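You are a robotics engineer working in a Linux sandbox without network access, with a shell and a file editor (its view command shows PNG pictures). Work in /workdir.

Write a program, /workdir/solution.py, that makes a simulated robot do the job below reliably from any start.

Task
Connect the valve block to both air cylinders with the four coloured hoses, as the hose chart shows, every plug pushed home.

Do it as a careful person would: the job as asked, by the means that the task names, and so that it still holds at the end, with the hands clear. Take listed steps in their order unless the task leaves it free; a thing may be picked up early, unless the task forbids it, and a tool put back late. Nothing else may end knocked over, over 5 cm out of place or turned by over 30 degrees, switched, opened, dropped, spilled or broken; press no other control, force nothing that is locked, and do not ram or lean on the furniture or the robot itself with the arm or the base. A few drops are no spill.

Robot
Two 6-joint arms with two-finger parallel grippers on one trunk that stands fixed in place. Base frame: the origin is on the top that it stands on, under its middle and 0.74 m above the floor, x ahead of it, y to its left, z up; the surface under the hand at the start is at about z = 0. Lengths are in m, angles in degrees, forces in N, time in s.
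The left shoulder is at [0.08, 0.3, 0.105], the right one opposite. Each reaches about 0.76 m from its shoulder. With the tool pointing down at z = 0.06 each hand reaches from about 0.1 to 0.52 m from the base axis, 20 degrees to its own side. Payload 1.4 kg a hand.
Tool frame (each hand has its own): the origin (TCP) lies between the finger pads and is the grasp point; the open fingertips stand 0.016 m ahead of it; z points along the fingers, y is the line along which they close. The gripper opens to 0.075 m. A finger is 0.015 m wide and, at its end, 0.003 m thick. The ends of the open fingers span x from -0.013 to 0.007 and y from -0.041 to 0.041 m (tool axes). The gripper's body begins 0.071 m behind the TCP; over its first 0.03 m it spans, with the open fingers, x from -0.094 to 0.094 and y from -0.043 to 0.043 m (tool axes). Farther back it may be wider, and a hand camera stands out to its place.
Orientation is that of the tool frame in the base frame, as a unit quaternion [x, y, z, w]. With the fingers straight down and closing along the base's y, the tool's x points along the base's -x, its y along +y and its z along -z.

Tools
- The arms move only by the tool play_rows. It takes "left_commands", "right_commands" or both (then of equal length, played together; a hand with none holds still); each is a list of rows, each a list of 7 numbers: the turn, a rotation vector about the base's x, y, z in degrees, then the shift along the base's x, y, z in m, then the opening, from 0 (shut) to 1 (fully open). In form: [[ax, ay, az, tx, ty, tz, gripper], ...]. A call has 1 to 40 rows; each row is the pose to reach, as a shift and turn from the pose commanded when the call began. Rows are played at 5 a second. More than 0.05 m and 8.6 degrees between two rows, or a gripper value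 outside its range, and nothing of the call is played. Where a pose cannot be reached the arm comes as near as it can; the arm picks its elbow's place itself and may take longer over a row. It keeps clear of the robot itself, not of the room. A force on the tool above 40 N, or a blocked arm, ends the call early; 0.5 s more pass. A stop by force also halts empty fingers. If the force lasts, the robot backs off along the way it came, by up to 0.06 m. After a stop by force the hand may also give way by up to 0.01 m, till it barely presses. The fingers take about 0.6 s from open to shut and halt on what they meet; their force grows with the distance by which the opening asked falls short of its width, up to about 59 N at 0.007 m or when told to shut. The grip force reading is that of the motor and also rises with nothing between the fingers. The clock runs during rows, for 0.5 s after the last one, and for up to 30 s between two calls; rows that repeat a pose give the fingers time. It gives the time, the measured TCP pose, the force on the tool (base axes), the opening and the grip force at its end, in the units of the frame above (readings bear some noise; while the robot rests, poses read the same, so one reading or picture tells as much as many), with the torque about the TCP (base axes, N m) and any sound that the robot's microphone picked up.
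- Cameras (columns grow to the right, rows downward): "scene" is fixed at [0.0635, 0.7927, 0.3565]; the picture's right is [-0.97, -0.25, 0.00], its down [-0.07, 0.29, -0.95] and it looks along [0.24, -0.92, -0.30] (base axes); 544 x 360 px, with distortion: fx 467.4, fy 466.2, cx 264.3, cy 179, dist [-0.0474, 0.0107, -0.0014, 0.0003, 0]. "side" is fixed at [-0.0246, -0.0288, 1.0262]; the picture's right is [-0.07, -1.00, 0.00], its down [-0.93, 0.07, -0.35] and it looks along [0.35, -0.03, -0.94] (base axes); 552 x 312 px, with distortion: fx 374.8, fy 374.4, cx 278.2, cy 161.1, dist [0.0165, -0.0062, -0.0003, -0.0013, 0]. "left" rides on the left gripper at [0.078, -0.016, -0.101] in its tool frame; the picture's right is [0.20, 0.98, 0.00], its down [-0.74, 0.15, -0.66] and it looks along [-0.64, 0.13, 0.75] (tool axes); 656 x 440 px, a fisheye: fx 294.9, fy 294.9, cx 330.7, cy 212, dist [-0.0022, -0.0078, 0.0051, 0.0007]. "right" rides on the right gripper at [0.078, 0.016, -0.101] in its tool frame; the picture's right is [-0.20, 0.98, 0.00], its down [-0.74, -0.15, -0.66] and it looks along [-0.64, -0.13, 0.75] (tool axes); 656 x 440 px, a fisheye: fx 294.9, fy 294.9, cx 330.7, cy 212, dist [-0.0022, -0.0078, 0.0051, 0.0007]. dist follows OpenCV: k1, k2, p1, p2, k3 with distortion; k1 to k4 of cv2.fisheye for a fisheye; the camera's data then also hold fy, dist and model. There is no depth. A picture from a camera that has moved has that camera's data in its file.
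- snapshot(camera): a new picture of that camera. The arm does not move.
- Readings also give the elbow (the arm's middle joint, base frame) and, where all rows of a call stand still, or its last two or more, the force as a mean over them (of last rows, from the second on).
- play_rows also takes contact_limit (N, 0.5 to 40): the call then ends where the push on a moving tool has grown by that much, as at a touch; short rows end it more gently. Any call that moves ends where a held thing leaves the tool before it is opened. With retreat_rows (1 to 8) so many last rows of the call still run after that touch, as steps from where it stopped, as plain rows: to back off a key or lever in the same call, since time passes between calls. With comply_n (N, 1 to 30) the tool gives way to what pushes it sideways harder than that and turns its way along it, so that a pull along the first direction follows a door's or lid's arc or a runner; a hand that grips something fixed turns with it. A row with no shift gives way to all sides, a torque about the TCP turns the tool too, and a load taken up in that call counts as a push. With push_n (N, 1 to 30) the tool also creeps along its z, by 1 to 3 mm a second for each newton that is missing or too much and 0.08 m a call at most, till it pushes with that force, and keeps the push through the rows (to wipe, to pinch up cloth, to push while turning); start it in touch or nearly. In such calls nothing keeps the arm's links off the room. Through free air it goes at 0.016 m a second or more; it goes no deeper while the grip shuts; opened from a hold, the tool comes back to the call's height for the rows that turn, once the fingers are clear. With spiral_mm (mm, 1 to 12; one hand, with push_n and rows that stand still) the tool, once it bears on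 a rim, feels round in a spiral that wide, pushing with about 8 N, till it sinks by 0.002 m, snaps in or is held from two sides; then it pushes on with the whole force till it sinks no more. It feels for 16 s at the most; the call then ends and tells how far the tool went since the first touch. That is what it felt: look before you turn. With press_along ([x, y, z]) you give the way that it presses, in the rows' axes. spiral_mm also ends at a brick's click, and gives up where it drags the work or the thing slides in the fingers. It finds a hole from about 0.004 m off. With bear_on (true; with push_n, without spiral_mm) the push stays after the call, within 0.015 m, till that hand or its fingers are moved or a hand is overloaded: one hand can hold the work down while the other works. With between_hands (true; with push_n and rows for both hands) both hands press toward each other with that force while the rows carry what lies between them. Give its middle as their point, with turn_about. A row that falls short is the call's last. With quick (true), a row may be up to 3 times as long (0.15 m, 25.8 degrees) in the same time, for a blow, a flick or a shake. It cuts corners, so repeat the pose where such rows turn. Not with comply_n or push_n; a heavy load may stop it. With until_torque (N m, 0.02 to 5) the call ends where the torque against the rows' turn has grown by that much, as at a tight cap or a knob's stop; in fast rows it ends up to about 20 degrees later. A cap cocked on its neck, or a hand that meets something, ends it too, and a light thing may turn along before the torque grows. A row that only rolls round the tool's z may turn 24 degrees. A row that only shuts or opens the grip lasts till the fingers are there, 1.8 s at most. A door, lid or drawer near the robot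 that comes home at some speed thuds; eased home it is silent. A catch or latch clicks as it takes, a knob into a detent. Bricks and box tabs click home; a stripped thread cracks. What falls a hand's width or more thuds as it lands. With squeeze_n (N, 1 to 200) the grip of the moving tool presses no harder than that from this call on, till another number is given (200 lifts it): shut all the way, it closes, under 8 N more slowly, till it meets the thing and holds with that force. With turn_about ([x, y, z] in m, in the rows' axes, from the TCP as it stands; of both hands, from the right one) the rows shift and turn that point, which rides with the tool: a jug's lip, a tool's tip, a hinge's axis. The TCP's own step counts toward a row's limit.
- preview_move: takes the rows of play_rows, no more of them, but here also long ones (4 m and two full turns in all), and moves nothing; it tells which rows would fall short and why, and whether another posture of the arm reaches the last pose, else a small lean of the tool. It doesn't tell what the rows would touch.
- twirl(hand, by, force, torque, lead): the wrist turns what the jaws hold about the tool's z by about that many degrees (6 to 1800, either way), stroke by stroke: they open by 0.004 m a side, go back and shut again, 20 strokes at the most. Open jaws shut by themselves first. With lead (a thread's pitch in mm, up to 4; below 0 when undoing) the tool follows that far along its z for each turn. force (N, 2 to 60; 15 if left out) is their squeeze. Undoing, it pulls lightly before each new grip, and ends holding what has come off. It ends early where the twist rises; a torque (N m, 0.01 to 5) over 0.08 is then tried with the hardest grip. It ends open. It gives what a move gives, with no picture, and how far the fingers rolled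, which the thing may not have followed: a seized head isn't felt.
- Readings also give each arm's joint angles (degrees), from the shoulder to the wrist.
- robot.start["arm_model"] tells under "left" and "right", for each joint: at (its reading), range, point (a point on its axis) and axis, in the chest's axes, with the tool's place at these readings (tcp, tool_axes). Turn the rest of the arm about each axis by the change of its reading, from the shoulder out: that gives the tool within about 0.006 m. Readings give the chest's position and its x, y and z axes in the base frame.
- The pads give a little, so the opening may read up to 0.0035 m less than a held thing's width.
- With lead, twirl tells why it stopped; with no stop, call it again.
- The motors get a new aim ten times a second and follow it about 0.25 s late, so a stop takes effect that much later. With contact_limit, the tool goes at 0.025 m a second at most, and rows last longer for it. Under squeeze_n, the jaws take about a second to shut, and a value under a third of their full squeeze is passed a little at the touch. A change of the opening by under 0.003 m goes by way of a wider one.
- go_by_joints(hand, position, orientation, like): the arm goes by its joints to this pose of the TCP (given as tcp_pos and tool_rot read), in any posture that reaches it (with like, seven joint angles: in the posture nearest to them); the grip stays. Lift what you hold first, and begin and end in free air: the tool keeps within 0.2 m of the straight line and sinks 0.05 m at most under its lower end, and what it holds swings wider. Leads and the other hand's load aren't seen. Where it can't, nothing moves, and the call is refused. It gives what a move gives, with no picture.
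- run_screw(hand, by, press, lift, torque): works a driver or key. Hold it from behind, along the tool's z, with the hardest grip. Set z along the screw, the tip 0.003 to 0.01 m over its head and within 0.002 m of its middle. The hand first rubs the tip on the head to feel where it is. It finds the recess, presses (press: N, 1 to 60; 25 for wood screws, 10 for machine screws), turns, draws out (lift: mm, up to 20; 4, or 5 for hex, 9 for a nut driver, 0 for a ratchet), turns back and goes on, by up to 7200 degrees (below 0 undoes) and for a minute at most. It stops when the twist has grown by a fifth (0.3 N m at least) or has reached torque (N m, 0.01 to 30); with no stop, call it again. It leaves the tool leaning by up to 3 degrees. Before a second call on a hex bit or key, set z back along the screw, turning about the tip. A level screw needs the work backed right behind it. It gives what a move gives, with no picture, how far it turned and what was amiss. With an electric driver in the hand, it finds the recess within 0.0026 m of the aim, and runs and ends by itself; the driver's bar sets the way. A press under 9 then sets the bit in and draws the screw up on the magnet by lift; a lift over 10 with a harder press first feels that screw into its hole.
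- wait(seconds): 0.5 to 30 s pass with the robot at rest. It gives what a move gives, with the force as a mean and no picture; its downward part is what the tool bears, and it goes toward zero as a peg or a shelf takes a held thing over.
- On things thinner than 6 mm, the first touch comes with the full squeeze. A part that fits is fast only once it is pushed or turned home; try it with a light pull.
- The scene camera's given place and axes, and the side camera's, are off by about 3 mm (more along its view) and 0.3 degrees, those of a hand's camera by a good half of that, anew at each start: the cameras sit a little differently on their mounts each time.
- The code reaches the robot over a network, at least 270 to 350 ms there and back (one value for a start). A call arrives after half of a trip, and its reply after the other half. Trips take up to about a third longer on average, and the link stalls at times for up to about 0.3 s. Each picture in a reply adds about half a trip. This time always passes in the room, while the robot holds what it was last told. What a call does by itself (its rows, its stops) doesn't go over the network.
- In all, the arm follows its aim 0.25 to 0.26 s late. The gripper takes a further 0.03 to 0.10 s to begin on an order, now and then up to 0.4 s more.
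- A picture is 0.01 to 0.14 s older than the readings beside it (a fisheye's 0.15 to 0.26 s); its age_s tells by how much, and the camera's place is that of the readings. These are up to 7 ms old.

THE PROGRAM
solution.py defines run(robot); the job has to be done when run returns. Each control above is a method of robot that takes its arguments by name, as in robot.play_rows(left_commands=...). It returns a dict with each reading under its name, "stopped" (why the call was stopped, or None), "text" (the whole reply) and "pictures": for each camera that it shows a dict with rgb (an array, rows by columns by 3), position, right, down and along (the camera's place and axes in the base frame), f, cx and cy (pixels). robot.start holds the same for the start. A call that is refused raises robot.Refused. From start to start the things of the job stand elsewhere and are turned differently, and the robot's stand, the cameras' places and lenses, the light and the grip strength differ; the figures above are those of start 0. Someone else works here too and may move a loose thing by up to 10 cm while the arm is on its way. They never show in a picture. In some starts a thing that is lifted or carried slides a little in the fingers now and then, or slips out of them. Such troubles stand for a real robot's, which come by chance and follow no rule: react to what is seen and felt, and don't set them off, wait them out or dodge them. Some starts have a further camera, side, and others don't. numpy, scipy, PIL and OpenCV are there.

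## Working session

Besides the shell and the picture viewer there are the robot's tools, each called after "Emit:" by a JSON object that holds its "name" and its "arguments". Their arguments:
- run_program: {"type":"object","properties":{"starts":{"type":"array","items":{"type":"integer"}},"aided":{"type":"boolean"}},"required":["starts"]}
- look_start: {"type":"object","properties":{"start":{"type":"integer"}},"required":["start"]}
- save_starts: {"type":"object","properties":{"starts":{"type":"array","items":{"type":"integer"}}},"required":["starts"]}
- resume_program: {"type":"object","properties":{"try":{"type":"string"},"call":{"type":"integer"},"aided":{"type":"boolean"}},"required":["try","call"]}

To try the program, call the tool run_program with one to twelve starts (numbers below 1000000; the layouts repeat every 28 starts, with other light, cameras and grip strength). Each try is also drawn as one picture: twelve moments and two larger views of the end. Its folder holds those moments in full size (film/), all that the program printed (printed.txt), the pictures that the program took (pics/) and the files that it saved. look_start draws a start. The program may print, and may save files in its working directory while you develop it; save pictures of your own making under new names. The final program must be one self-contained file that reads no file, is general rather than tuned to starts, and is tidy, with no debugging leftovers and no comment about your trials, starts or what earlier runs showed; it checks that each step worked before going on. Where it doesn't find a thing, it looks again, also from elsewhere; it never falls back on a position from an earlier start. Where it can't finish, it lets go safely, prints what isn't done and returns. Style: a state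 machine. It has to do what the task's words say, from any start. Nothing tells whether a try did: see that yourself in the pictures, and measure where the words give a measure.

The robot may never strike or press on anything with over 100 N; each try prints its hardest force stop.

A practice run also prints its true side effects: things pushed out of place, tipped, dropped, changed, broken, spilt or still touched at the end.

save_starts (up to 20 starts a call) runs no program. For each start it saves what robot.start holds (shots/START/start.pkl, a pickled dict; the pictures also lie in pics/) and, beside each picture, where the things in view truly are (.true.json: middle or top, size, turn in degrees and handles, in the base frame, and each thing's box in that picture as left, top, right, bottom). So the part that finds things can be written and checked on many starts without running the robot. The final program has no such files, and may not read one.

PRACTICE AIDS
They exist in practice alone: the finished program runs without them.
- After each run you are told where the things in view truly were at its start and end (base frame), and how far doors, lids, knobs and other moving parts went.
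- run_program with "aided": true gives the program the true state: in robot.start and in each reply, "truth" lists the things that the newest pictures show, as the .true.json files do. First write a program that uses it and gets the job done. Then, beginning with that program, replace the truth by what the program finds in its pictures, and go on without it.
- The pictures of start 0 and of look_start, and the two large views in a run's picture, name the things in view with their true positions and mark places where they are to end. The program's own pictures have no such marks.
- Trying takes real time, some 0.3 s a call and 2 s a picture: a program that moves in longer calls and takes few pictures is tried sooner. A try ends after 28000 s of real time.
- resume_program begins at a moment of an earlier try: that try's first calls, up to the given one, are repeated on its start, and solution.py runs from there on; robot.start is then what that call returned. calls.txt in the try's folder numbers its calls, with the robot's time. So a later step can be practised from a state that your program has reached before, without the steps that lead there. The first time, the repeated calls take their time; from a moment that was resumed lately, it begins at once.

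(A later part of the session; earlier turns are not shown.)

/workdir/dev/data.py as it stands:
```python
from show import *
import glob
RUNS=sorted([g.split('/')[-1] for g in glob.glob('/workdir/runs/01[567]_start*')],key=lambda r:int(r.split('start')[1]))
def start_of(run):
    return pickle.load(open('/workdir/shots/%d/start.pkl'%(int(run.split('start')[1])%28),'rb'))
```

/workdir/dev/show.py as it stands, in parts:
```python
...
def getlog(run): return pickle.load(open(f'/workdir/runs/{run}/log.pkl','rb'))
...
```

View /workdir/dev/z.png

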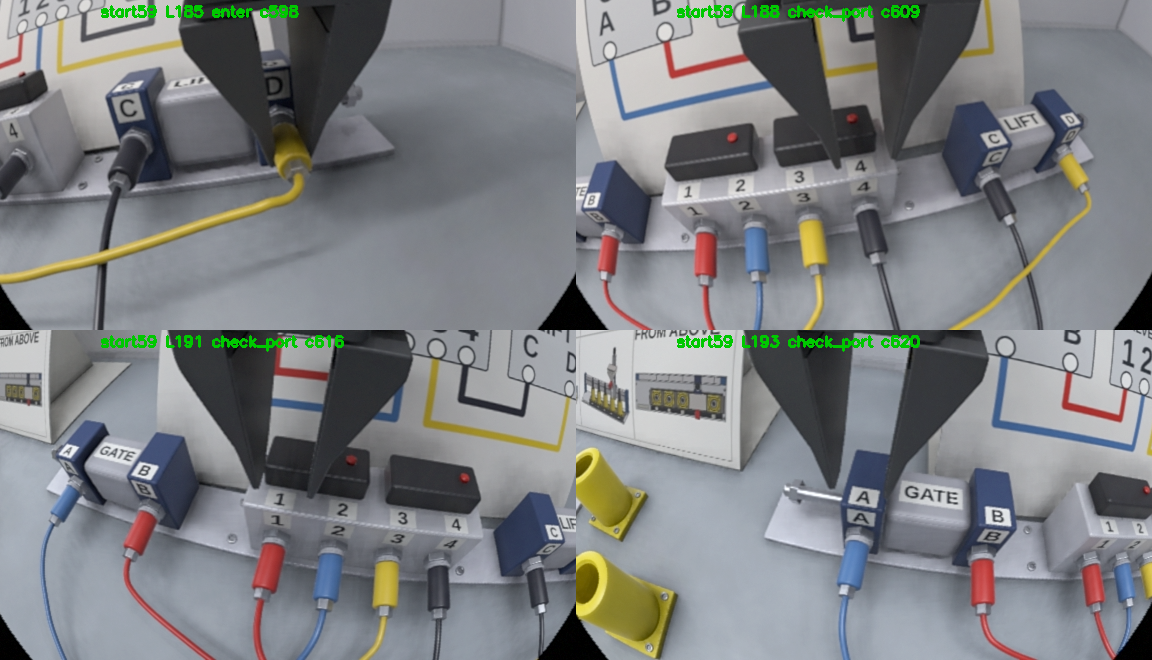

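```bash
cd /workdir && grep -rh 'joints allow' runs/*/printed.txt runs/*/dbg.txt | sed -E 's/[0-9.]+/N/g' | sort | uniq -c | sort -rn | head -5 | cut -c1-400; grep -n -B8 -A8 'RESYNC False' runs/030_start59/dbg.txt runs/030_start63/dbg.txt | cut -c1-170 | sed 's/runs.030_//'
```

```text
    370    ## N N None ["right joints allow a turn about the tool's z of: [N, -N]"]
    221    ## N N None ["left joints allow a turn about the tool's z of: [N, -N]"]
    161    ## N N None ["left joints allow a turn about the tool's z of: [N, -N]", 'stops so far: N']
     62    ## N N None ["right joints allow a turn about the tool's z of: [N, -N]", 'stops so far: N']
      5    ## N N None ["right joints allow a turn about the tool's z of: [N, -N]", 'heard: snap']
start59/dbg.txt-247-   down [0.3, 0.7, 1.7]
start59/dbg.txt-248-   grip 13.2mm
start59/dbg.txt-249-  LOOK 125 r 31 0.79 [ 0. -0. -0.] [0.1 0.  0.1]
start59/dbg.txt-250-    look 126 r 199 0.84 [-0. -0. -0.] [ 0.   0.  -0.1]
start59/dbg.txt-251-    look 127 r 176 0.9 [-0.  0.  0.] [-0.   0.1 -0. ]
start59/dbg.txt-252-PLUGS C4A23 red(-144,19,24|0.93) red(-151,-222,-52|0.98) yel(-248,-216,-114|1.00)
start59/dbg.txt-253-DO left red(-151,-222,-52|0.98) 22/6/0 -> ([-150.0, -30.0], 0) call 407 look 128 t 955 cpu 2.2
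start59/dbg.txt-254-    look 128 l 84 0.83 [ 0.1 -0.1 -0.1] [ 0.5  0.2 -0.3]
start59/dbg.txt:255:  RESYNC False [-0.  -1.   1.8 -1.   0.1  0. ]
start59/dbg.txt-256-    look 129 l 97 0.88 [ 0.1  0.  -0. ] [-0.1  0.2 -0.4]
start59/dbg.txt-257-   hover ([-148.3, -227.3, 7.5] -53.90 0.79) 2 [-0.5, -0.5, 0.0]
start59/dbg.txt-258-  EXC hover OutOfReach
start59/dbg.txt-259-PLUGS C4A23 red(-144,19,24|0.93) red(-148,-227,-52|0.86) yel(-248,-216,-114|1.00)
start59/dbg.txt-260-DO right red(-148,-227,-52|0.86) 10/-8/0 -> ([-150.0, -30.0], 0) call 413 look 130 t 979 cpu 3.3
start59/dbg.txt-261-    look 130 r 100 0.94 [ 0.1 -0.   0. ] [ 0.1  0.2 -0. ]
start59/dbg.txt-262-    look 131 r 93 0.94 [ 0.  0. -0.] [-0.1  0.  -0.1]
start59/dbg.txt-263-   hover ([-150.1, -226.0, 7.5] -50.64 0.98) 2 [0.3, 0.3, 0.0]
--
start63/dbg.txt-129-    look 63 r 202 0.98 [ 0.2 -0.1 -0. ] [ 0.3  0.4 -0.1]
start63/dbg.txt-130-    look 64 l 193 0.83 [-0.  -0.1  0.1] [ 0.2  0.1 -0. ]
start63/dbg.txt-131-    look 65 l 203 0.96 [ 0.2  0.  -0.1] [-0.4  0.3  0.2]
start63/dbg.txt-132-    look 66 l 162 0.97 [-0.2 -0.2  0.1] [ 0.6 -0.6 -0.1]
start63/dbg.txt-133-  TUG blue True 2.4
start63/dbg.txt-134-PLUGS C42 red(-58,-213,0|0.99) red(-53,-293,1|0.94) yel(-114,262,-12|1.00) yel(-194,151,-40|1.00) blu(-97,124,29|0.99)
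start63/dbg.txt-135-DO right blu(-137,101,40|0.82) 10/0/0 -> ([-250.0, 150.0], 40) call 207 look 67 t 502 cpu 2.4
start63/dbg.txt-136-    look 67 r 175 0.98 [-0.2  0.  -0.1] [-0.1 -0.3 -0.1]
start63/dbg.txt:137:  RESYNC False [ 0.   0.6 -1.3  0.8  0.  -0.2]
start63/dbg.txt-138-    look 68 r 178 0.95 [-0.1  0.1 -0. ] [-0.2 -0.1 -0.2]
start63/dbg.txt-139-   hover ([-142.0, 98.0, 7.5] 30.00 0.82) 2 [0.0, 0.0, 0.0]
start63/dbg.txt-140-    look 69 r 113 0.89 [-0.2  0.1  0.1] [-0.3 -0.3 -0.4]
start63/dbg.txt-141-   down [1.1, 1.5, 0.8]
start63/dbg.txt-142-   grip 1.8mm
start63/dbg.txt-143-    look 70 r 90 0.93 [-0.1  0.1  0. ] [-0.1 -0.1 -0.4]
start63/dbg.txt-144-  EXC lay_down OutOfReach
start63/dbg.txt-145-    look 71 r 236 0.91 [-0. -0. -0.] [ 0.2  0.  -0.1]
```

```bash
cd /workdir/dev && cat s1.py; python3 - <<'EOF'
from data import *
L=getlog('028_start62'); say(L[-1]['truth'][:3])
EOF
cat ../src/b_view.py | sed -n '40,170p'; sed -n '45,140p' ../src/c_plate.py
```

```text
from data import *
# seated plugs: truth through time
for run in sys.argv[1:]:
    L=getlog(run); P=L[-1]['plate']; seen={}
    for k,e in enumerate(L):
        for t in e['truth'] or []:
            if 'plug' not in t['name']: continue
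            c=P.local(np.array(t['centre']))
            for port,y in PORT_Y.items():
                if abs(c[1]-y)<0.015 and abs(c[2]-PORT_Z)<0.006 and c[0]>-0.03 and e['plugged'].get(port)==t['name'].split()[0]:
                    v=(round(t['centre'][0]*1000),t['centre'][2],t['yaw'],t['tilt'])
                    l=seen.setdefault(port,[])
                    if not l or l[-1][1:]!=v: l.append((k,)+v)
    say('==',run)
    for port in sorted(seen,key=lambda p:-PORT_Y[p]): say(port,' '.join('L%d:%d/z%.0f/%d/%d'%(k,x,z*1000,yw,tl) for k,x,z,yw,tl in (seen[port] if len(seen[port])<8 else seen[port][:4]+seen[port][-3:])))
[{'name': 'yellow air hose', 'centre': [0.305, -0.11, 0.022], 'corners': [[0.277, -0.062, 0.016], [0.275, -0.155, 0.013], [0.373, -0.215, 0.035], [0.373, -0.008, 0.036]], 'top_z': 0.036}, {'name': 'yellow hose plug', 'centre': [0.398, -0.008, 0.036], 'size': [0.015, 0.015, 0.042], 'yaw': -90.0, 'tilt': 91, 'foot_top_z': [0.028, 0.044]}, {'name': 'yellow hose plug', 'centre': [0.398, -0.215, 0.036], 'size': [0.015, 0.015, 0.042], 'yaw': -90.0, 'tilt': 91, 'foot_top_z': [0.027, 0.045]}]
        """Pixels of points in the camera's frame."""
        radius = np.hypot(points[..., 0], points[..., 1]) + 1e-9
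        angle = np.arctan2(radius, points[..., 2])
        scale = angle * self.stretch(angle) / radius
        return points[..., :2] * scale[..., None] * self.focal + self.centre

    def stretch(self, angle):
        k, square = self.dist, angle * angle
        return 1 + square * (k[0] + square * (k[1] + square * (k[2] + square * k[3])))

    def ray(self, pixels):
        flat = (np.asarray(pixels, float) - self.centre) / self.focal
        radius = np.linalg.norm(flat, axis=-1, keepdims=True) + 1e-9
        angle = radius
        for _ in range(4):
            angle = radius / self.stretch(angle)
        return np.concatenate([flat * np.sin(angle) / radius, np.cos(angle)], -1)

    def project(self, points, camera=None):
        return self.pixel((camera or self.camera).local(points))

    def slopes(self, points, camera):
        """How the pixels of points change as the points shift: shape (n, 2, 3)."""
        here = self.project(points, camera)
        return np.stack([self.project(points + 1e-5 * e, camera) - here for e in (X, Y, Z)], -1) / 1e-5

    def camera_slopes(self, points, camera):
        """How the pixels of points change as the camera turns and shifts: shape (n, 2, 6)."""
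        slopes = self.slopes(points, camera)
        return np.concatenate([np.cross(slopes, (points - camera.p)[:, None]), -slopes], -1)

    def fill_hull(self, mask, points, camera):
        pixels = self.project(points, camera).round().astype(np.int32)
        cv2.fillConvexPoly(mask, cv2.convexHull(pixels), 1)

    def finger_mask(self):
        mask = np.zeros(self.rgb.shape[:2], np.uint8)
        for sign in (-1, 1):
            self.fill_hull(mask, (FINGER + Y * (self.opening / 2 + 0.001)) * [1, sign, 1], self.mount)
        return mask

    def rim_mask(self):
        """The gripper's body and the black rim of the picture."""
        mask = np.zeros(self.rgb.shape[:2], np.uint8)
        body = [[x, y, z] for x in (-0.04, 0.012) for y in np.linspace(-0.044, 0.044, 5)
                for z in (-0.064, -0.11)]
        self.fill_hull(mask, np.array(body), self.mount)
        rows, columns = np.indices(mask.shape)
        mask[np.hypot(columns - self.centre[0], rows - self.centre[1]) > self.size[0] / 2 - 3] = 1
        mask[[0, -1]] = mask[:, [0, -1]] = 1
        return mask

    def is_free(self, pixels):
        return sample(self.free, pixels) > 0.5

    def gradient(self, blur, mix=(0.45, 0.45, 0.1)):
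        """Brightness gradient as a share of the brightness around, so that shade doesn't matter."""
        if (blur, mix) not in self.gradients:
            grey = self.rgb @ np.float32(mix)
            smooth = cv2.GaussianBlur(grey, (0, 0), blur)
            level = 8 * (cv2.GaussianBlur(grey, (0, 0), blur + 3) + 12)
            self.gradients[blur, mix] = np.dstack([cv2.Sobel(smooth, -1, 1, 0) / level,
                                                   cv2.Sobel(smooth, -1, 0, 1) / level])
        return self.gradients[blur, mix]

    def edges(self, points, along, bright, camera):
        """Pixels and dark-to-bright normals of edges, given the way along each and its bright side."""
        pixels = self.project(points, camera)
        normals = unit((self.project(points + 1e-4 * along, camera) - pixels)[:, ::-1] * [1, -1])
        bright = self.project(points + 1e-4 * bright, camera) - pixels
        return pixels, normals * np.sign((normals * bright).sum(1, keepdims=True))


def best_edges(strength, offsets, floor):
    """Per row of edge strengths along a normal: the offset of the best peak and its weight."""
    inner = strength[:, 1:-1]
    peak = (inner >= strength[:, :-2]) & (inner > strength[:, 2:]) & (inner > floor)
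    score = peak * np.minimum(inner, 6 * floor) * np.exp(-0.72 * (offsets[1:-1] / offsets[-1]) ** 2)
    k, rows = score.argmax(1) + 1, np.arange(len(strength))
    before, top, after = strength[rows, k - 1], strength[rows, k], strength[rows, k + 1]
    fraction = 0.5 * (before - after) / np.minimum(before - 2 * top + after, -1e-9)
    found = score.max(1) > 0
    offset = offsets[k] + fraction * (offsets[1] - offsets[0])
    return np.where(found, offset, 0), found * np.clip(top / (3 * floor), 0, 1)


def seek_edges(gradient, pixels, normals, reach, floor):
    offsets = np.arange(-reach, reach + 0.01, 0.5)
    line = pixels[:, None] + offsets[:, None] * normals[:, None]
    return best_edges((sample(gradient, line) * normals[:, None]).sum(-1), offsets, floor)


def robust_step(J, offset, weight, prior_info, prior_error, reach, noise):
    """The step that takes model edges onto found ones, with its information and residuals."""
    step = np.zeros(J.shape[1])
    for k in range(6):
        scale = max(0.7, 0.5 * reach * 0.75 ** k)
        w = weight / (1 + ((offset - J @ step) / scale) ** 2) ** 2 / noise ** 2
        info = (J.T * w) @ J + prior_info
        step = np.linalg.solve(info, (J.T * w) @ offset - prior_info @ prior_error)
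    return step, info, offset - J @ step


class CameraFit:
    """A camera's pose, its information matrix, and the count and share of model edges that were found."""

    def __init__(self, camera, info=None, count=0, share=0.0):
        self.camera, self.info, self.count, self.share = camera, info, count, share
        self.quality = count * share


def fit_camera(view, camera, points, pixels, normals, prior, prior_info, reach):
    """One step of the camera's pose toward the edges found within reach of a model's."""
    offset, weight = seek_edges(view.gradient(0.7), pixels, normals, reach, 0.035)
    J = np.einsum("nk,nkj->nj", normals, view.camera_slopes(points, camera))
    step, info, residual = robust_step(J, offset, weight, prior_info, camera.step_from(prior), reach, 0.9)
    good = (weight > 0) & (np.abs(residual) < 1)
    return CameraFit(camera.moved(step), info, good.sum(), good.mean())


def measured_mount(view):
    """The camera's pose in the tool's frame, from the outlines of the wide open fingers."""
    edges = [((a + (b - a) * share + Y * view.opening / 2) * [1, sign, 1], unit(b - a) * [1, sign, 1], Y * sign * bright)
             for sign in (-1, 1) for (a, b), bright in zip(FINGER_EDGES, (-1, 1, 1)) for share in np.linspace(0, 1, 8)]
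    points, along, bright = (np.array(column) for column in zip(*edges))
    info = np.diag(np.r_[[0.2 * DEG] * 3, [0.003] * 3] ** -2.0)
    fit = CameraFit(view.mount)
    for reach in (12, 8, 5, 3, 2):
        fit = fit_camera(view, fit.camera, points, *view.edges(points, along, bright, fit.camera), view.mount, info, reach)
    return fit.camera if fit.share > 0.6 else view.mount

    def add_dark_box(self, low, high, counts):
        self.boxes.append((low, high))
        middle, half = np.add(low, high) / 2, np.subtract(high, low) / 2
        for a, count in enumerate(counts):
            along, first, second = np.roll(np.eye(3), -a, 0)
            for face in (first, -first):
                for other in (second, -second):
                    for share in np.linspace(-1, 1, count + 2)[1:-1]:
                        self.add_edge(middle + half * (face + other + share * along),
                                      along, face + other, face, other)

    def covers(self, points, eye):
        """Whether a part of the plate lies between each point and the eye."""
        way = (eye - points)[:, None] + 1e-9
        a, b = (self.low + 6e-4 - points[:, None]) / way, (self.high - 6e-4 - points[:, None]) / way
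        enter, leave = np.minimum(a, b).max(2), np.maximum(a, b).min(2)
        return ((leave > enter) & (leave > 0)).any(1)

    def visible(self, view, camera, taken=()):
        """Indices, pixels and dark-to-bright normals of the edges that face this camera."""
        to_eye = unit(camera.p - self.point)
        first, second = (to_eye * self.face).sum(1), (to_eye * self.other_face).sum(1)
        outline = (first * second < 0) & (np.abs(first) > 0.03) & (np.abs(second) > 0.03)
        index = np.flatnonzero(np.where(self.outline, outline, first > 0.25) & ~np.isin(self.port, list(taken)))
        index = index[~self.covers(self.point[index], camera.p)]
        return index, *view.edges(self.point[index], self.along[index], self.bright[index], camera)

    def refine(self, view, camera, prior, prior_info, taken):
        fit = CameraFit(camera)
        for reach in (8, 5, 3, 2, 2):
            index, pixels, normals = self.visible(view, fit.camera, taken)
            free = view.is_free(pixels)
            if free.sum() < 30:
                return CameraFit(camera)
            fit = fit_camera(view, fit.camera, self.point[index[free]], pixels[free], normals[free], prior, prior_info, reach)
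        return fit

    def likely_turns(self, view, camera, span, count=3):
        """The camera, turned by up to span, in the ways that best lay the model on the picture."""
        index, pixels, normals = self.visible(view, camera)
        inside = np.flatnonzero((np.abs(pixels - view.centre) < view.size / 2 + 20).all(1))[::2]
        if len(inside) < 10:
            return []
        J = view.camera_slopes(self.point[index[inside]], camera)[:, :, :3] @ camera.R
        fine, coarse = (np.linspace(-span, span, 2 * int(span / (step * DEG)) + 3) for step in (0.6, 1.4))
        turns = np.stack(np.meshgrid(fine, fine, coarse), -1).reshape(-1, 3)
        found = sample(view.gradient(2.0) * view.free[..., None],
                       pixels[inside] + np.einsum("nkj,gj->gnk", J, turns))
        score = np.clip((found * normals[inside]).sum(-1), -0.03, 0.08).sum(1)
        cameras = []
        for _ in range(count):
            best = turns[score.argmax()]
            cameras.append(Pose(camera.R @ turn(best), camera.p))
            score[np.linalg.norm((turns - best) * [1, 1, 0.4], axis=1) < 1.5 * DEG] = -np.inf
        return cameras

    def locate(self, view, prior, covariance, taken=()):
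        """The camera's pose near a prior one."""
        info = np.linalg.inv(covariance)
        fit = self.refine(view, prior, prior, info, taken)
        if fit.share > 0.8:
            return fit
        span = np.clip(2.5 * np.sqrt(np.diag(covariance)[:3].max()), 2.5 * DEG, 8 * DEG)
        others = [self.refine(view, camera, prior, info, taken) for camera in self.likely_turns(view, prior, span)]
        return max([fit] + others, key=lambda f: f.quality)

    def search(self, view, read_camera):
        """The camera's pose in the plate's frame, wherever the plate stands ahead of the robot."""
        gradient = view.gradient(3.5) * view.free[..., None]
        grid = np.stack(np.meshgrid(np.arange(0.3, 0.64, 0.01), np.arange(-0.3, 0.3, 0.007), 0.0), -1).reshape(-1, 3)
        guesses = []
        for tilt in np.array([-4, 0, 4]) * DEG:
            camera = Pose(read_camera.R @ turn(X * tilt), read_camera.p)
            origins = camera.local(grid).astype(np.float32)
            for yaw in np.arange(-66, 67, 3) * DEG:
                middle = Pose(turn(Z * yaw), grid.mean(0)).inverse() @ camera
                index, _, normals = self.visible(view, middle)
                few = np.flatnonzero(self.outline[index])[::5]
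                points = origins[:, None] + (self.point[index[few]] @ middle.R).astype(np.float32)
                score = np.clip((sample(gradient, view.pixel(points)) * normals[few]).sum(-1), -0.02, 0.05).sum(1)
                guesses.append((score.max(), Pose(turn(Z * yaw), grid[score.argmax()]).inverse() @ camera))
        covariance = np.diag([2 * DEG] * 3 + [0.03] * 3) ** 2
        best = CameraFit(None)
        for _, camera in sorted(guesses, key=lambda guess: -guess[0])[:12]:
            best = max(best, self.locate(view, camera, covariance), key=lambda f: f.quality)
            if best.share > 0.85 and best.count > 120:
                break
        return best
```

```bash
cd /workdir; cat dev/build.sh; cat dev/wrapper.py; wc -l src/*.py; cat src/a_geom.py src/b_view.py
```

```text
#!/bin/bash
cd /workdir/src; cat [a-z]_*.py > /workdir/dev/sol.py
import sys; sys.path.insert(0,'/workdir/dev')
from hooks import *
def run(robot):
    robot=Spy(robot); job=Job(robot); job.MOST_ERRANDS=32
    try: job.run()
    finally: save(); say(''.join(sorted(job.plugged)),job.errands)
  161 src/a_geom.py
  169 src/b_view.py
  133 src/c_plate.py
  328 src/d_plug.py
  255 src/e_arm.py
  329 src/f_plan.py
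  479 src/g_job.py
 1854 total
"""Connects the valve block to both air cylinders with four hoses, as the hose chart shows.

All task poses are in the plate's frame: the origin is on the table under the middle of the
row of port mouths, x points into the ports, y to the left, z up. The hand cameras see the
plate in nearly every picture, and a Kalman filter turns that into each arm's true pose.
"""
from collections import Counter
from contextlib import suppress
from dataclasses import dataclass
from enum import Enum, auto
from functools import cached_property
from itertools import combinations, groupby, permutations

import cv2
import numpy as np
from scipy.sparse.csgraph import minimum_spanning_tree, shortest_path
from scipy.spatial.transform import Rotation

X, Y, Z = np.eye(3)
DEG = np.pi / 180
SIDES = ("left", "right")

# The test plate.
PORT_Y = {"A": 0.225, "B": 0.145, "1": 0.054, "2": 0.018,
          "3": -0.018, "4": -0.054, "C": -0.145, "D": -0.225}
PORT_Z = 0.036
BORE_RADIUS = 0.00345
FACE_X, BACK_X = 0.0097, 0.054
FOOT_Z, TOP_Z = 0.0066, 0.0654
CHART_X = 0.15

# The plugs: a coloured sleeve with a metal tip ahead and a nut behind. Hues are relative to grey.
SLEEVE_RADIUS, SLEEVE_HALF, TIP_END = 0.0075, 0.015, 0.027
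HOME_DEPTH = 0.013
HUES = {"red": (0.91, -0.43, -0.48), "yellow": (0.44, 0.2, -0.64), "blue": (-0.32, -0.04, 0.36)}
COLOURS = (*HUES, "black")

# The arms and grippers.
STIFFNESS = np.array([80.0, 80.0, 80.0, 10.0, 10.0, 10.0])
GRASP_OPENING, WIDE_OPENING, FULL_OPENING = 0.023, 0.04, 0.075
FINGER = np.array([[8, 0, 17], [8, 3, 17], [-6, 0, 17], [-6, 3, 17], [8, 6, -18], [-19, 0, -1],
                   [-38, 0, -26], [8, 23, -50], [8, 24, -72], [-46, 0, -52], [8, 0, -72],
                   [-46, 0, -72]]) / 1000
FINGER_EDGES = np.array([[[-10.3, 0.1, 10.7], [-34.3, 1.3, -16]], [[6.2, 2.7, 14.8], [6.1, 7.1, -9.9]],
                         [[6.2, 11, -20.1], [6.2, 20.3, -42.8]]]) / 1000
BODY = np.array([[x, y, -0.071] for x in (-0.046, 0.012) for y in (-0.044, 0.044)])
CAMERA = np.array([[x, y, -0.085] for x in (0.05, 0.094) for y in (-0.033, 0.033)])
FEET = np.array([[0.0, 0.0], [0.06, 0.3], [0.06, -0.3]])


# ---------------------------------------------------------------- geometry

def turn(vector):
    return cv2.Rodrigues(np.asarray(vector, float))[0]


def turn_vector(matrix):
    return Rotation.from_matrix(matrix).as_rotvec()


def nearest_turn(matrix):
    left, _, right = np.linalg.svd(matrix)
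    return left @ right


def unit(vector):
    return vector / (np.linalg.norm(vector, axis=-1, keepdims=True) + 1e-12)


def wrap(angle):
    return (angle + np.pi) % (2 * np.pi) - np.pi


def heading(yaw, pitch=0.0):
    """Unit vector with this yaw that rises by this pitch."""
    return np.array([np.cos(yaw) * np.cos(pitch), np.sin(yaw) * np.cos(pitch), np.sin(pitch)])


def tool_turn(yaw, lean):
    """Fingers down, closing across the heading, their tips leaning forward along it."""
    return turn(Z * yaw) @ turn(-Y * lean) @ np.diag([-1.0, 1.0, -1.0])


class Pose:
    def __init__(self, R, p):
        self.R, self.p = R, np.asarray(p, float)

    def __matmul__(self, other):
        return Pose(self.R @ other.R, self.R @ other.p + self.p)

    def inverse(self):
        return Pose(self.R.T, -self.R.T @ self.p)

    def apply(self, points):
        return np.asarray(points) @ self.R.T + self.p

    def local(self, points):
        return (np.asarray(points) - self.p) @ self.R

    def moved(self, step):
        """This pose turned about its own origin by step[:3] and shifted by step[3:]."""
        return Pose(turn(step[:3]) @ self.R, self.p + step[3:])

    def shifted(self, shift):
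        return Pose(self.R, self.p + shift)

    def at_height(self, z):
        return Pose(self.R, np.r_[self.p[:2], z])

    def step_from(self, other):
        return np.r_[turn_vector(self.R @ other.R.T), self.p - other.p]


IDENTITY = Pose(np.eye(3), np.zeros(3))


class Chain:
    """Kinematics of one arm in the base frame."""

    def __init__(self, start, side):
        model = start["arm_model"][side]
        chest = Pose(np.array(start["chest axes"]).T, start["chest position"])
        self.used = [i for i, axis in enumerate(model["axis"]) if np.linalg.norm(axis) > 0.5]
        self.axes = unit(np.array(model["axis"])[self.used] @ chest.R.T)
        self.points = chest.apply(np.array(model["point"])[self.used])
        self.home = np.radians(model["at"])[self.used]
        self.range = np.radians(model["range"])[self.used]
        self.tool = chest @ Pose(nearest_turn(np.array(model["tool_axes"]).T), model["tcp"])

    def forward(self, q):
        """The tool's pose and its Jacobian (turn, then shift)."""
        link, axes, points = IDENTITY, [], []
        for axis, point, angle in zip(self.axes, self.points, q - self.home):
            axes.append(link.R @ axis)
            points.append(link.apply(point))
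            R = turn(axis * angle)
            link = link @ Pose(R, point - R @ point)
        tool, axes = link @ self.tool, np.array(axes)
        return tool, np.vstack([axes.T, np.cross(axes, tool.p - np.array(points)).T])

    def solve(self, goal, seed):
        q = np.array(seed, float)
        for _ in range(30):
            tool, J = self.forward(q)
            error = goal.step_from(tool)
            if np.abs(error).max() < 1e-5:
                return np.r_[q[:5], wrap(q[5])]
            step = np.linalg.solve(J.T @ J + 1e-6 * np.eye(6), J.T @ error)
            q += step * min(1.0, 0.4 / np.abs(step).max())
        return None

    def torques(self, q, force, point):
        """Joint torques that exert this force (base axes) at this point of the tool's frame."""
        tool, J = self.forward(q)
        return J.T @ np.r_[np.cross(tool.R @ point, force), force]

    def margin(self, q):
        """The least angle by which a joint is clear of its end."""
        if q is None:
            return -np.pi
        return min((q - self.range[:, 0]).min(), (self.range[:, 1] - q).min())


# ---------------------------------------------------------------- pictures

def camera_pose(picture):
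    axes = np.array([picture["right"], picture["down"], picture["along"]]).T
    return Pose(nearest_turn(axes), picture["position"])


def sample(image, pixels):
    """Bilinear samples of an image at an array of pixels of any shape."""
    shape, count = pixels.shape[:-1], int(np.prod(pixels.shape[:-1]))
    grid = np.zeros((count // 1024 + 1, 1024, 2), np.float32)
    grid.reshape(-1, 2)[:count] = pixels.reshape(-1, 2)
    values = cv2.remap(image, grid, None, cv2.INTER_LINEAR)
    return values.reshape((-1,) + image.shape[2:])[:count].reshape(shape + image.shape[2:])


def disc(radius):
    return cv2.getStructuringElement(cv2.MORPH_ELLIPSE, (2 * radius + 1, 2 * radius + 1))


class View:
    """One picture of a hand's fisheye camera, with the gripper masked out."""

    def __init__(self, picture, mount, opening):
        self.rgb = picture["rgb"].astype(np.float32)
        self.focal = np.array([picture["f"], picture.get("fy", picture["f"])], np.float32)
        self.centre = np.array([picture["cx"], picture["cy"]], np.float32)
        self.dist = [float(k) for k in picture["dist"]]
        self.size = np.array(self.rgb.shape[1::-1])
        self.mount, self.opening = mount, opening
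        self.camera = None
        self.anchored = False
        self.fingers = self.finger_mask()
        self.free = (cv2.dilate(self.fingers | self.rim_mask(), disc(5)) == 0).astype(np.float32)
        self.gradients = {}

    def pixel(self, points):
        """Pixels of points in the camera's frame."""
        radius = np.hypot(points[..., 0], points[..., 1]) + 1e-9
        angle = np.arctan2(radius, points[..., 2])
        scale = angle * self.stretch(angle) / radius
        return points[..., :2] * scale[..., None] * self.focal + self.centre

    def stretch(self, angle):
        k, square = self.dist, angle * angle
        return 1 + square * (k[0] + square * (k[1] + square * (k[2] + square * k[3])))

    def ray(self, pixels):
        flat = (np.asarray(pixels, float) - self.centre) / self.focal
        radius = np.linalg.norm(flat, axis=-1, keepdims=True) + 1e-9
        angle = radius
        for _ in range(4):
            angle = radius / self.stretch(angle)
        return np.concatenate([flat * np.sin(angle) / radius, np.cos(angle)], -1)

    def project(self, points, camera=None):
        return self.pixel((camera or self.camera).local(points))

    def slopes(self, points, camera):
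        """How the pixels of points change as the points shift: shape (n, 2, 3)."""
        here = self.project(points, camera)
        return np.stack([self.project(points + 1e-5 * e, camera) - here for e in (X, Y, Z)], -1) / 1e-5

    def camera_slopes(self, points, camera):
        """How the pixels of points change as the camera turns and shifts: shape (n, 2, 6)."""
        slopes = self.slopes(points, camera)
        return np.concatenate([np.cross(slopes, (points - camera.p)[:, None]), -slopes], -1)

    def fill_hull(self, mask, points, camera):
        pixels = self.project(points, camera).round().astype(np.int32)
        cv2.fillConvexPoly(mask, cv2.convexHull(pixels), 1)

    def finger_mask(self):
        mask = np.zeros(self.rgb.shape[:2], np.uint8)
        for sign in (-1, 1):
            self.fill_hull(mask, (FINGER + Y * (self.opening / 2 + 0.001)) * [1, sign, 1], self.mount)
        return mask

    def rim_mask(self):
        """The gripper's body and the black rim of the picture."""
        mask = np.zeros(self.rgb.shape[:2], np.uint8)
        body = [[x, y, z] for x in (-0.04, 0.012) for y in np.linspace(-0.044, 0.044, 5)
                for z in (-0.064, -0.11)]
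        self.fill_hull(mask, np.array(body), self.mount)
        rows, columns = np.indices(mask.shape)
        mask[np.hypot(columns - self.centre[0], rows - self.centre[1]) > self.size[0] / 2 - 3] = 1
        mask[[0, -1]] = mask[:, [0, -1]] = 1
        return mask

    def is_free(self, pixels):
        return sample(self.free, pixels) > 0.5

    def gradient(self, blur, mix=(0.45, 0.45, 0.1)):
        """Brightness gradient as a share of the brightness around, so that shade doesn't matter."""
        if (blur, mix) not in self.gradients:
            grey = self.rgb @ np.float32(mix)
            smooth = cv2.GaussianBlur(grey, (0, 0), blur)
            level = 8 * (cv2.GaussianBlur(grey, (0, 0), blur + 3) + 12)
            self.gradients[blur, mix] = np.dstack([cv2.Sobel(smooth, -1, 1, 0) / level,
                                                   cv2.Sobel(smooth, -1, 0, 1) / level])
        return self.gradients[blur, mix]

    def edges(self, points, along, bright, camera):
        """Pixels and dark-to-bright normals of edges, given the way along each and its bright side."""
        pixels = self.project(points, camera)
        normals = unit((self.project(points + 1e-4 * along, camera) - pixels)[:, ::-1] * [1, -1])
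        bright = self.project(points + 1e-4 * bright, camera) - pixels
        return pixels, normals * np.sign((normals * bright).sum(1, keepdims=True))


def best_edges(strength, offsets, floor):
    """Per row of edge strengths along a normal: the offset of the best peak and its weight."""
    inner = strength[:, 1:-1]
    peak = (inner >= strength[:, :-2]) & (inner > strength[:, 2:]) & (inner > floor)
    score = peak * np.minimum(inner, 6 * floor) * np.exp(-0.72 * (offsets[1:-1] / offsets[-1]) ** 2)
    k, rows = score.argmax(1) + 1, np.arange(len(strength))
    before, top, after = strength[rows, k - 1], strength[rows, k], strength[rows, k + 1]
    fraction = 0.5 * (before - after) / np.minimum(before - 2 * top + after, -1e-9)
    found = score.max(1) > 0
    offset = offsets[k] + fraction * (offsets[1] - offsets[0])
    return np.where(found, offset, 0), found * np.clip(top / (3 * floor), 0, 1)


def seek_edges(gradient, pixels, normals, reach, floor):
    offsets = np.arange(-reach, reach + 0.01, 0.5)
    line = pixels[:, None] + offsets[:, None] * normals[:, None]
    return best_edges((sample(gradient, line) * normals[:, None]).sum(-1), offsets, floor)


def robust_step(J, offset, weight, prior_info, prior_error, reach, noise):
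    """The step that takes model edges onto found ones, with its information and residuals."""
    step = np.zeros(J.shape[1])
    for k in range(6):
        scale = max(0.7, 0.5 * reach * 0.75 ** k)
        w = weight / (1 + ((offset - J @ step) / scale) ** 2) ** 2 / noise ** 2
        info = (J.T * w) @ J + prior_info
        step = np.linalg.solve(info, (J.T * w) @ offset - prior_info @ prior_error)
    return step, info, offset - J @ step


class CameraFit:
    """A camera's pose, its information matrix, and the count and share of model edges that were found."""

    def __init__(self, camera, info=None, count=0, share=0.0):
        self.camera, self.info, self.count, self.share = camera, info, count, share
        self.quality = count * share


def fit_camera(view, camera, points, pixels, normals, prior, prior_info, reach):
    """One step of the camera's pose toward the edges found within reach of a model's."""
    offset, weight = seek_edges(view.gradient(0.7), pixels, normals, reach, 0.035)
    J = np.einsum("nk,nkj->nj", normals, view.camera_slopes(points, camera))
    step, info, residual = robust_step(J, offset, weight, prior_info, camera.step_from(prior), reach, 0.9)
    good = (weight > 0) & (np.abs(residual) < 1)
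    return CameraFit(camera.moved(step), info, good.sum(), good.mean())


def measured_mount(view):
    """The camera's pose in the tool's frame, from the outlines of the wide open fingers."""
    edges = [((a + (b - a) * share + Y * view.opening / 2) * [1, sign, 1], unit(b - a) * [1, sign, 1], Y * sign * bright)
             for sign in (-1, 1) for (a, b), bright in zip(FINGER_EDGES, (-1, 1, 1)) for share in np.linspace(0, 1, 8)]
    points, along, bright = (np.array(column) for column in zip(*edges))
    info = np.diag(np.r_[[0.2 * DEG] * 3, [0.003] * 3] ** -2.0)
    fit = CameraFit(view.mount)
    for reach in (12, 8, 5, 3, 2):
        fit = fit_camera(view, fit.camera, points, *view.edges(points, along, bright, fit.camera), view.mount, info, reach)
    return fit.camera if fit.share > 0.6 else view.mount
```

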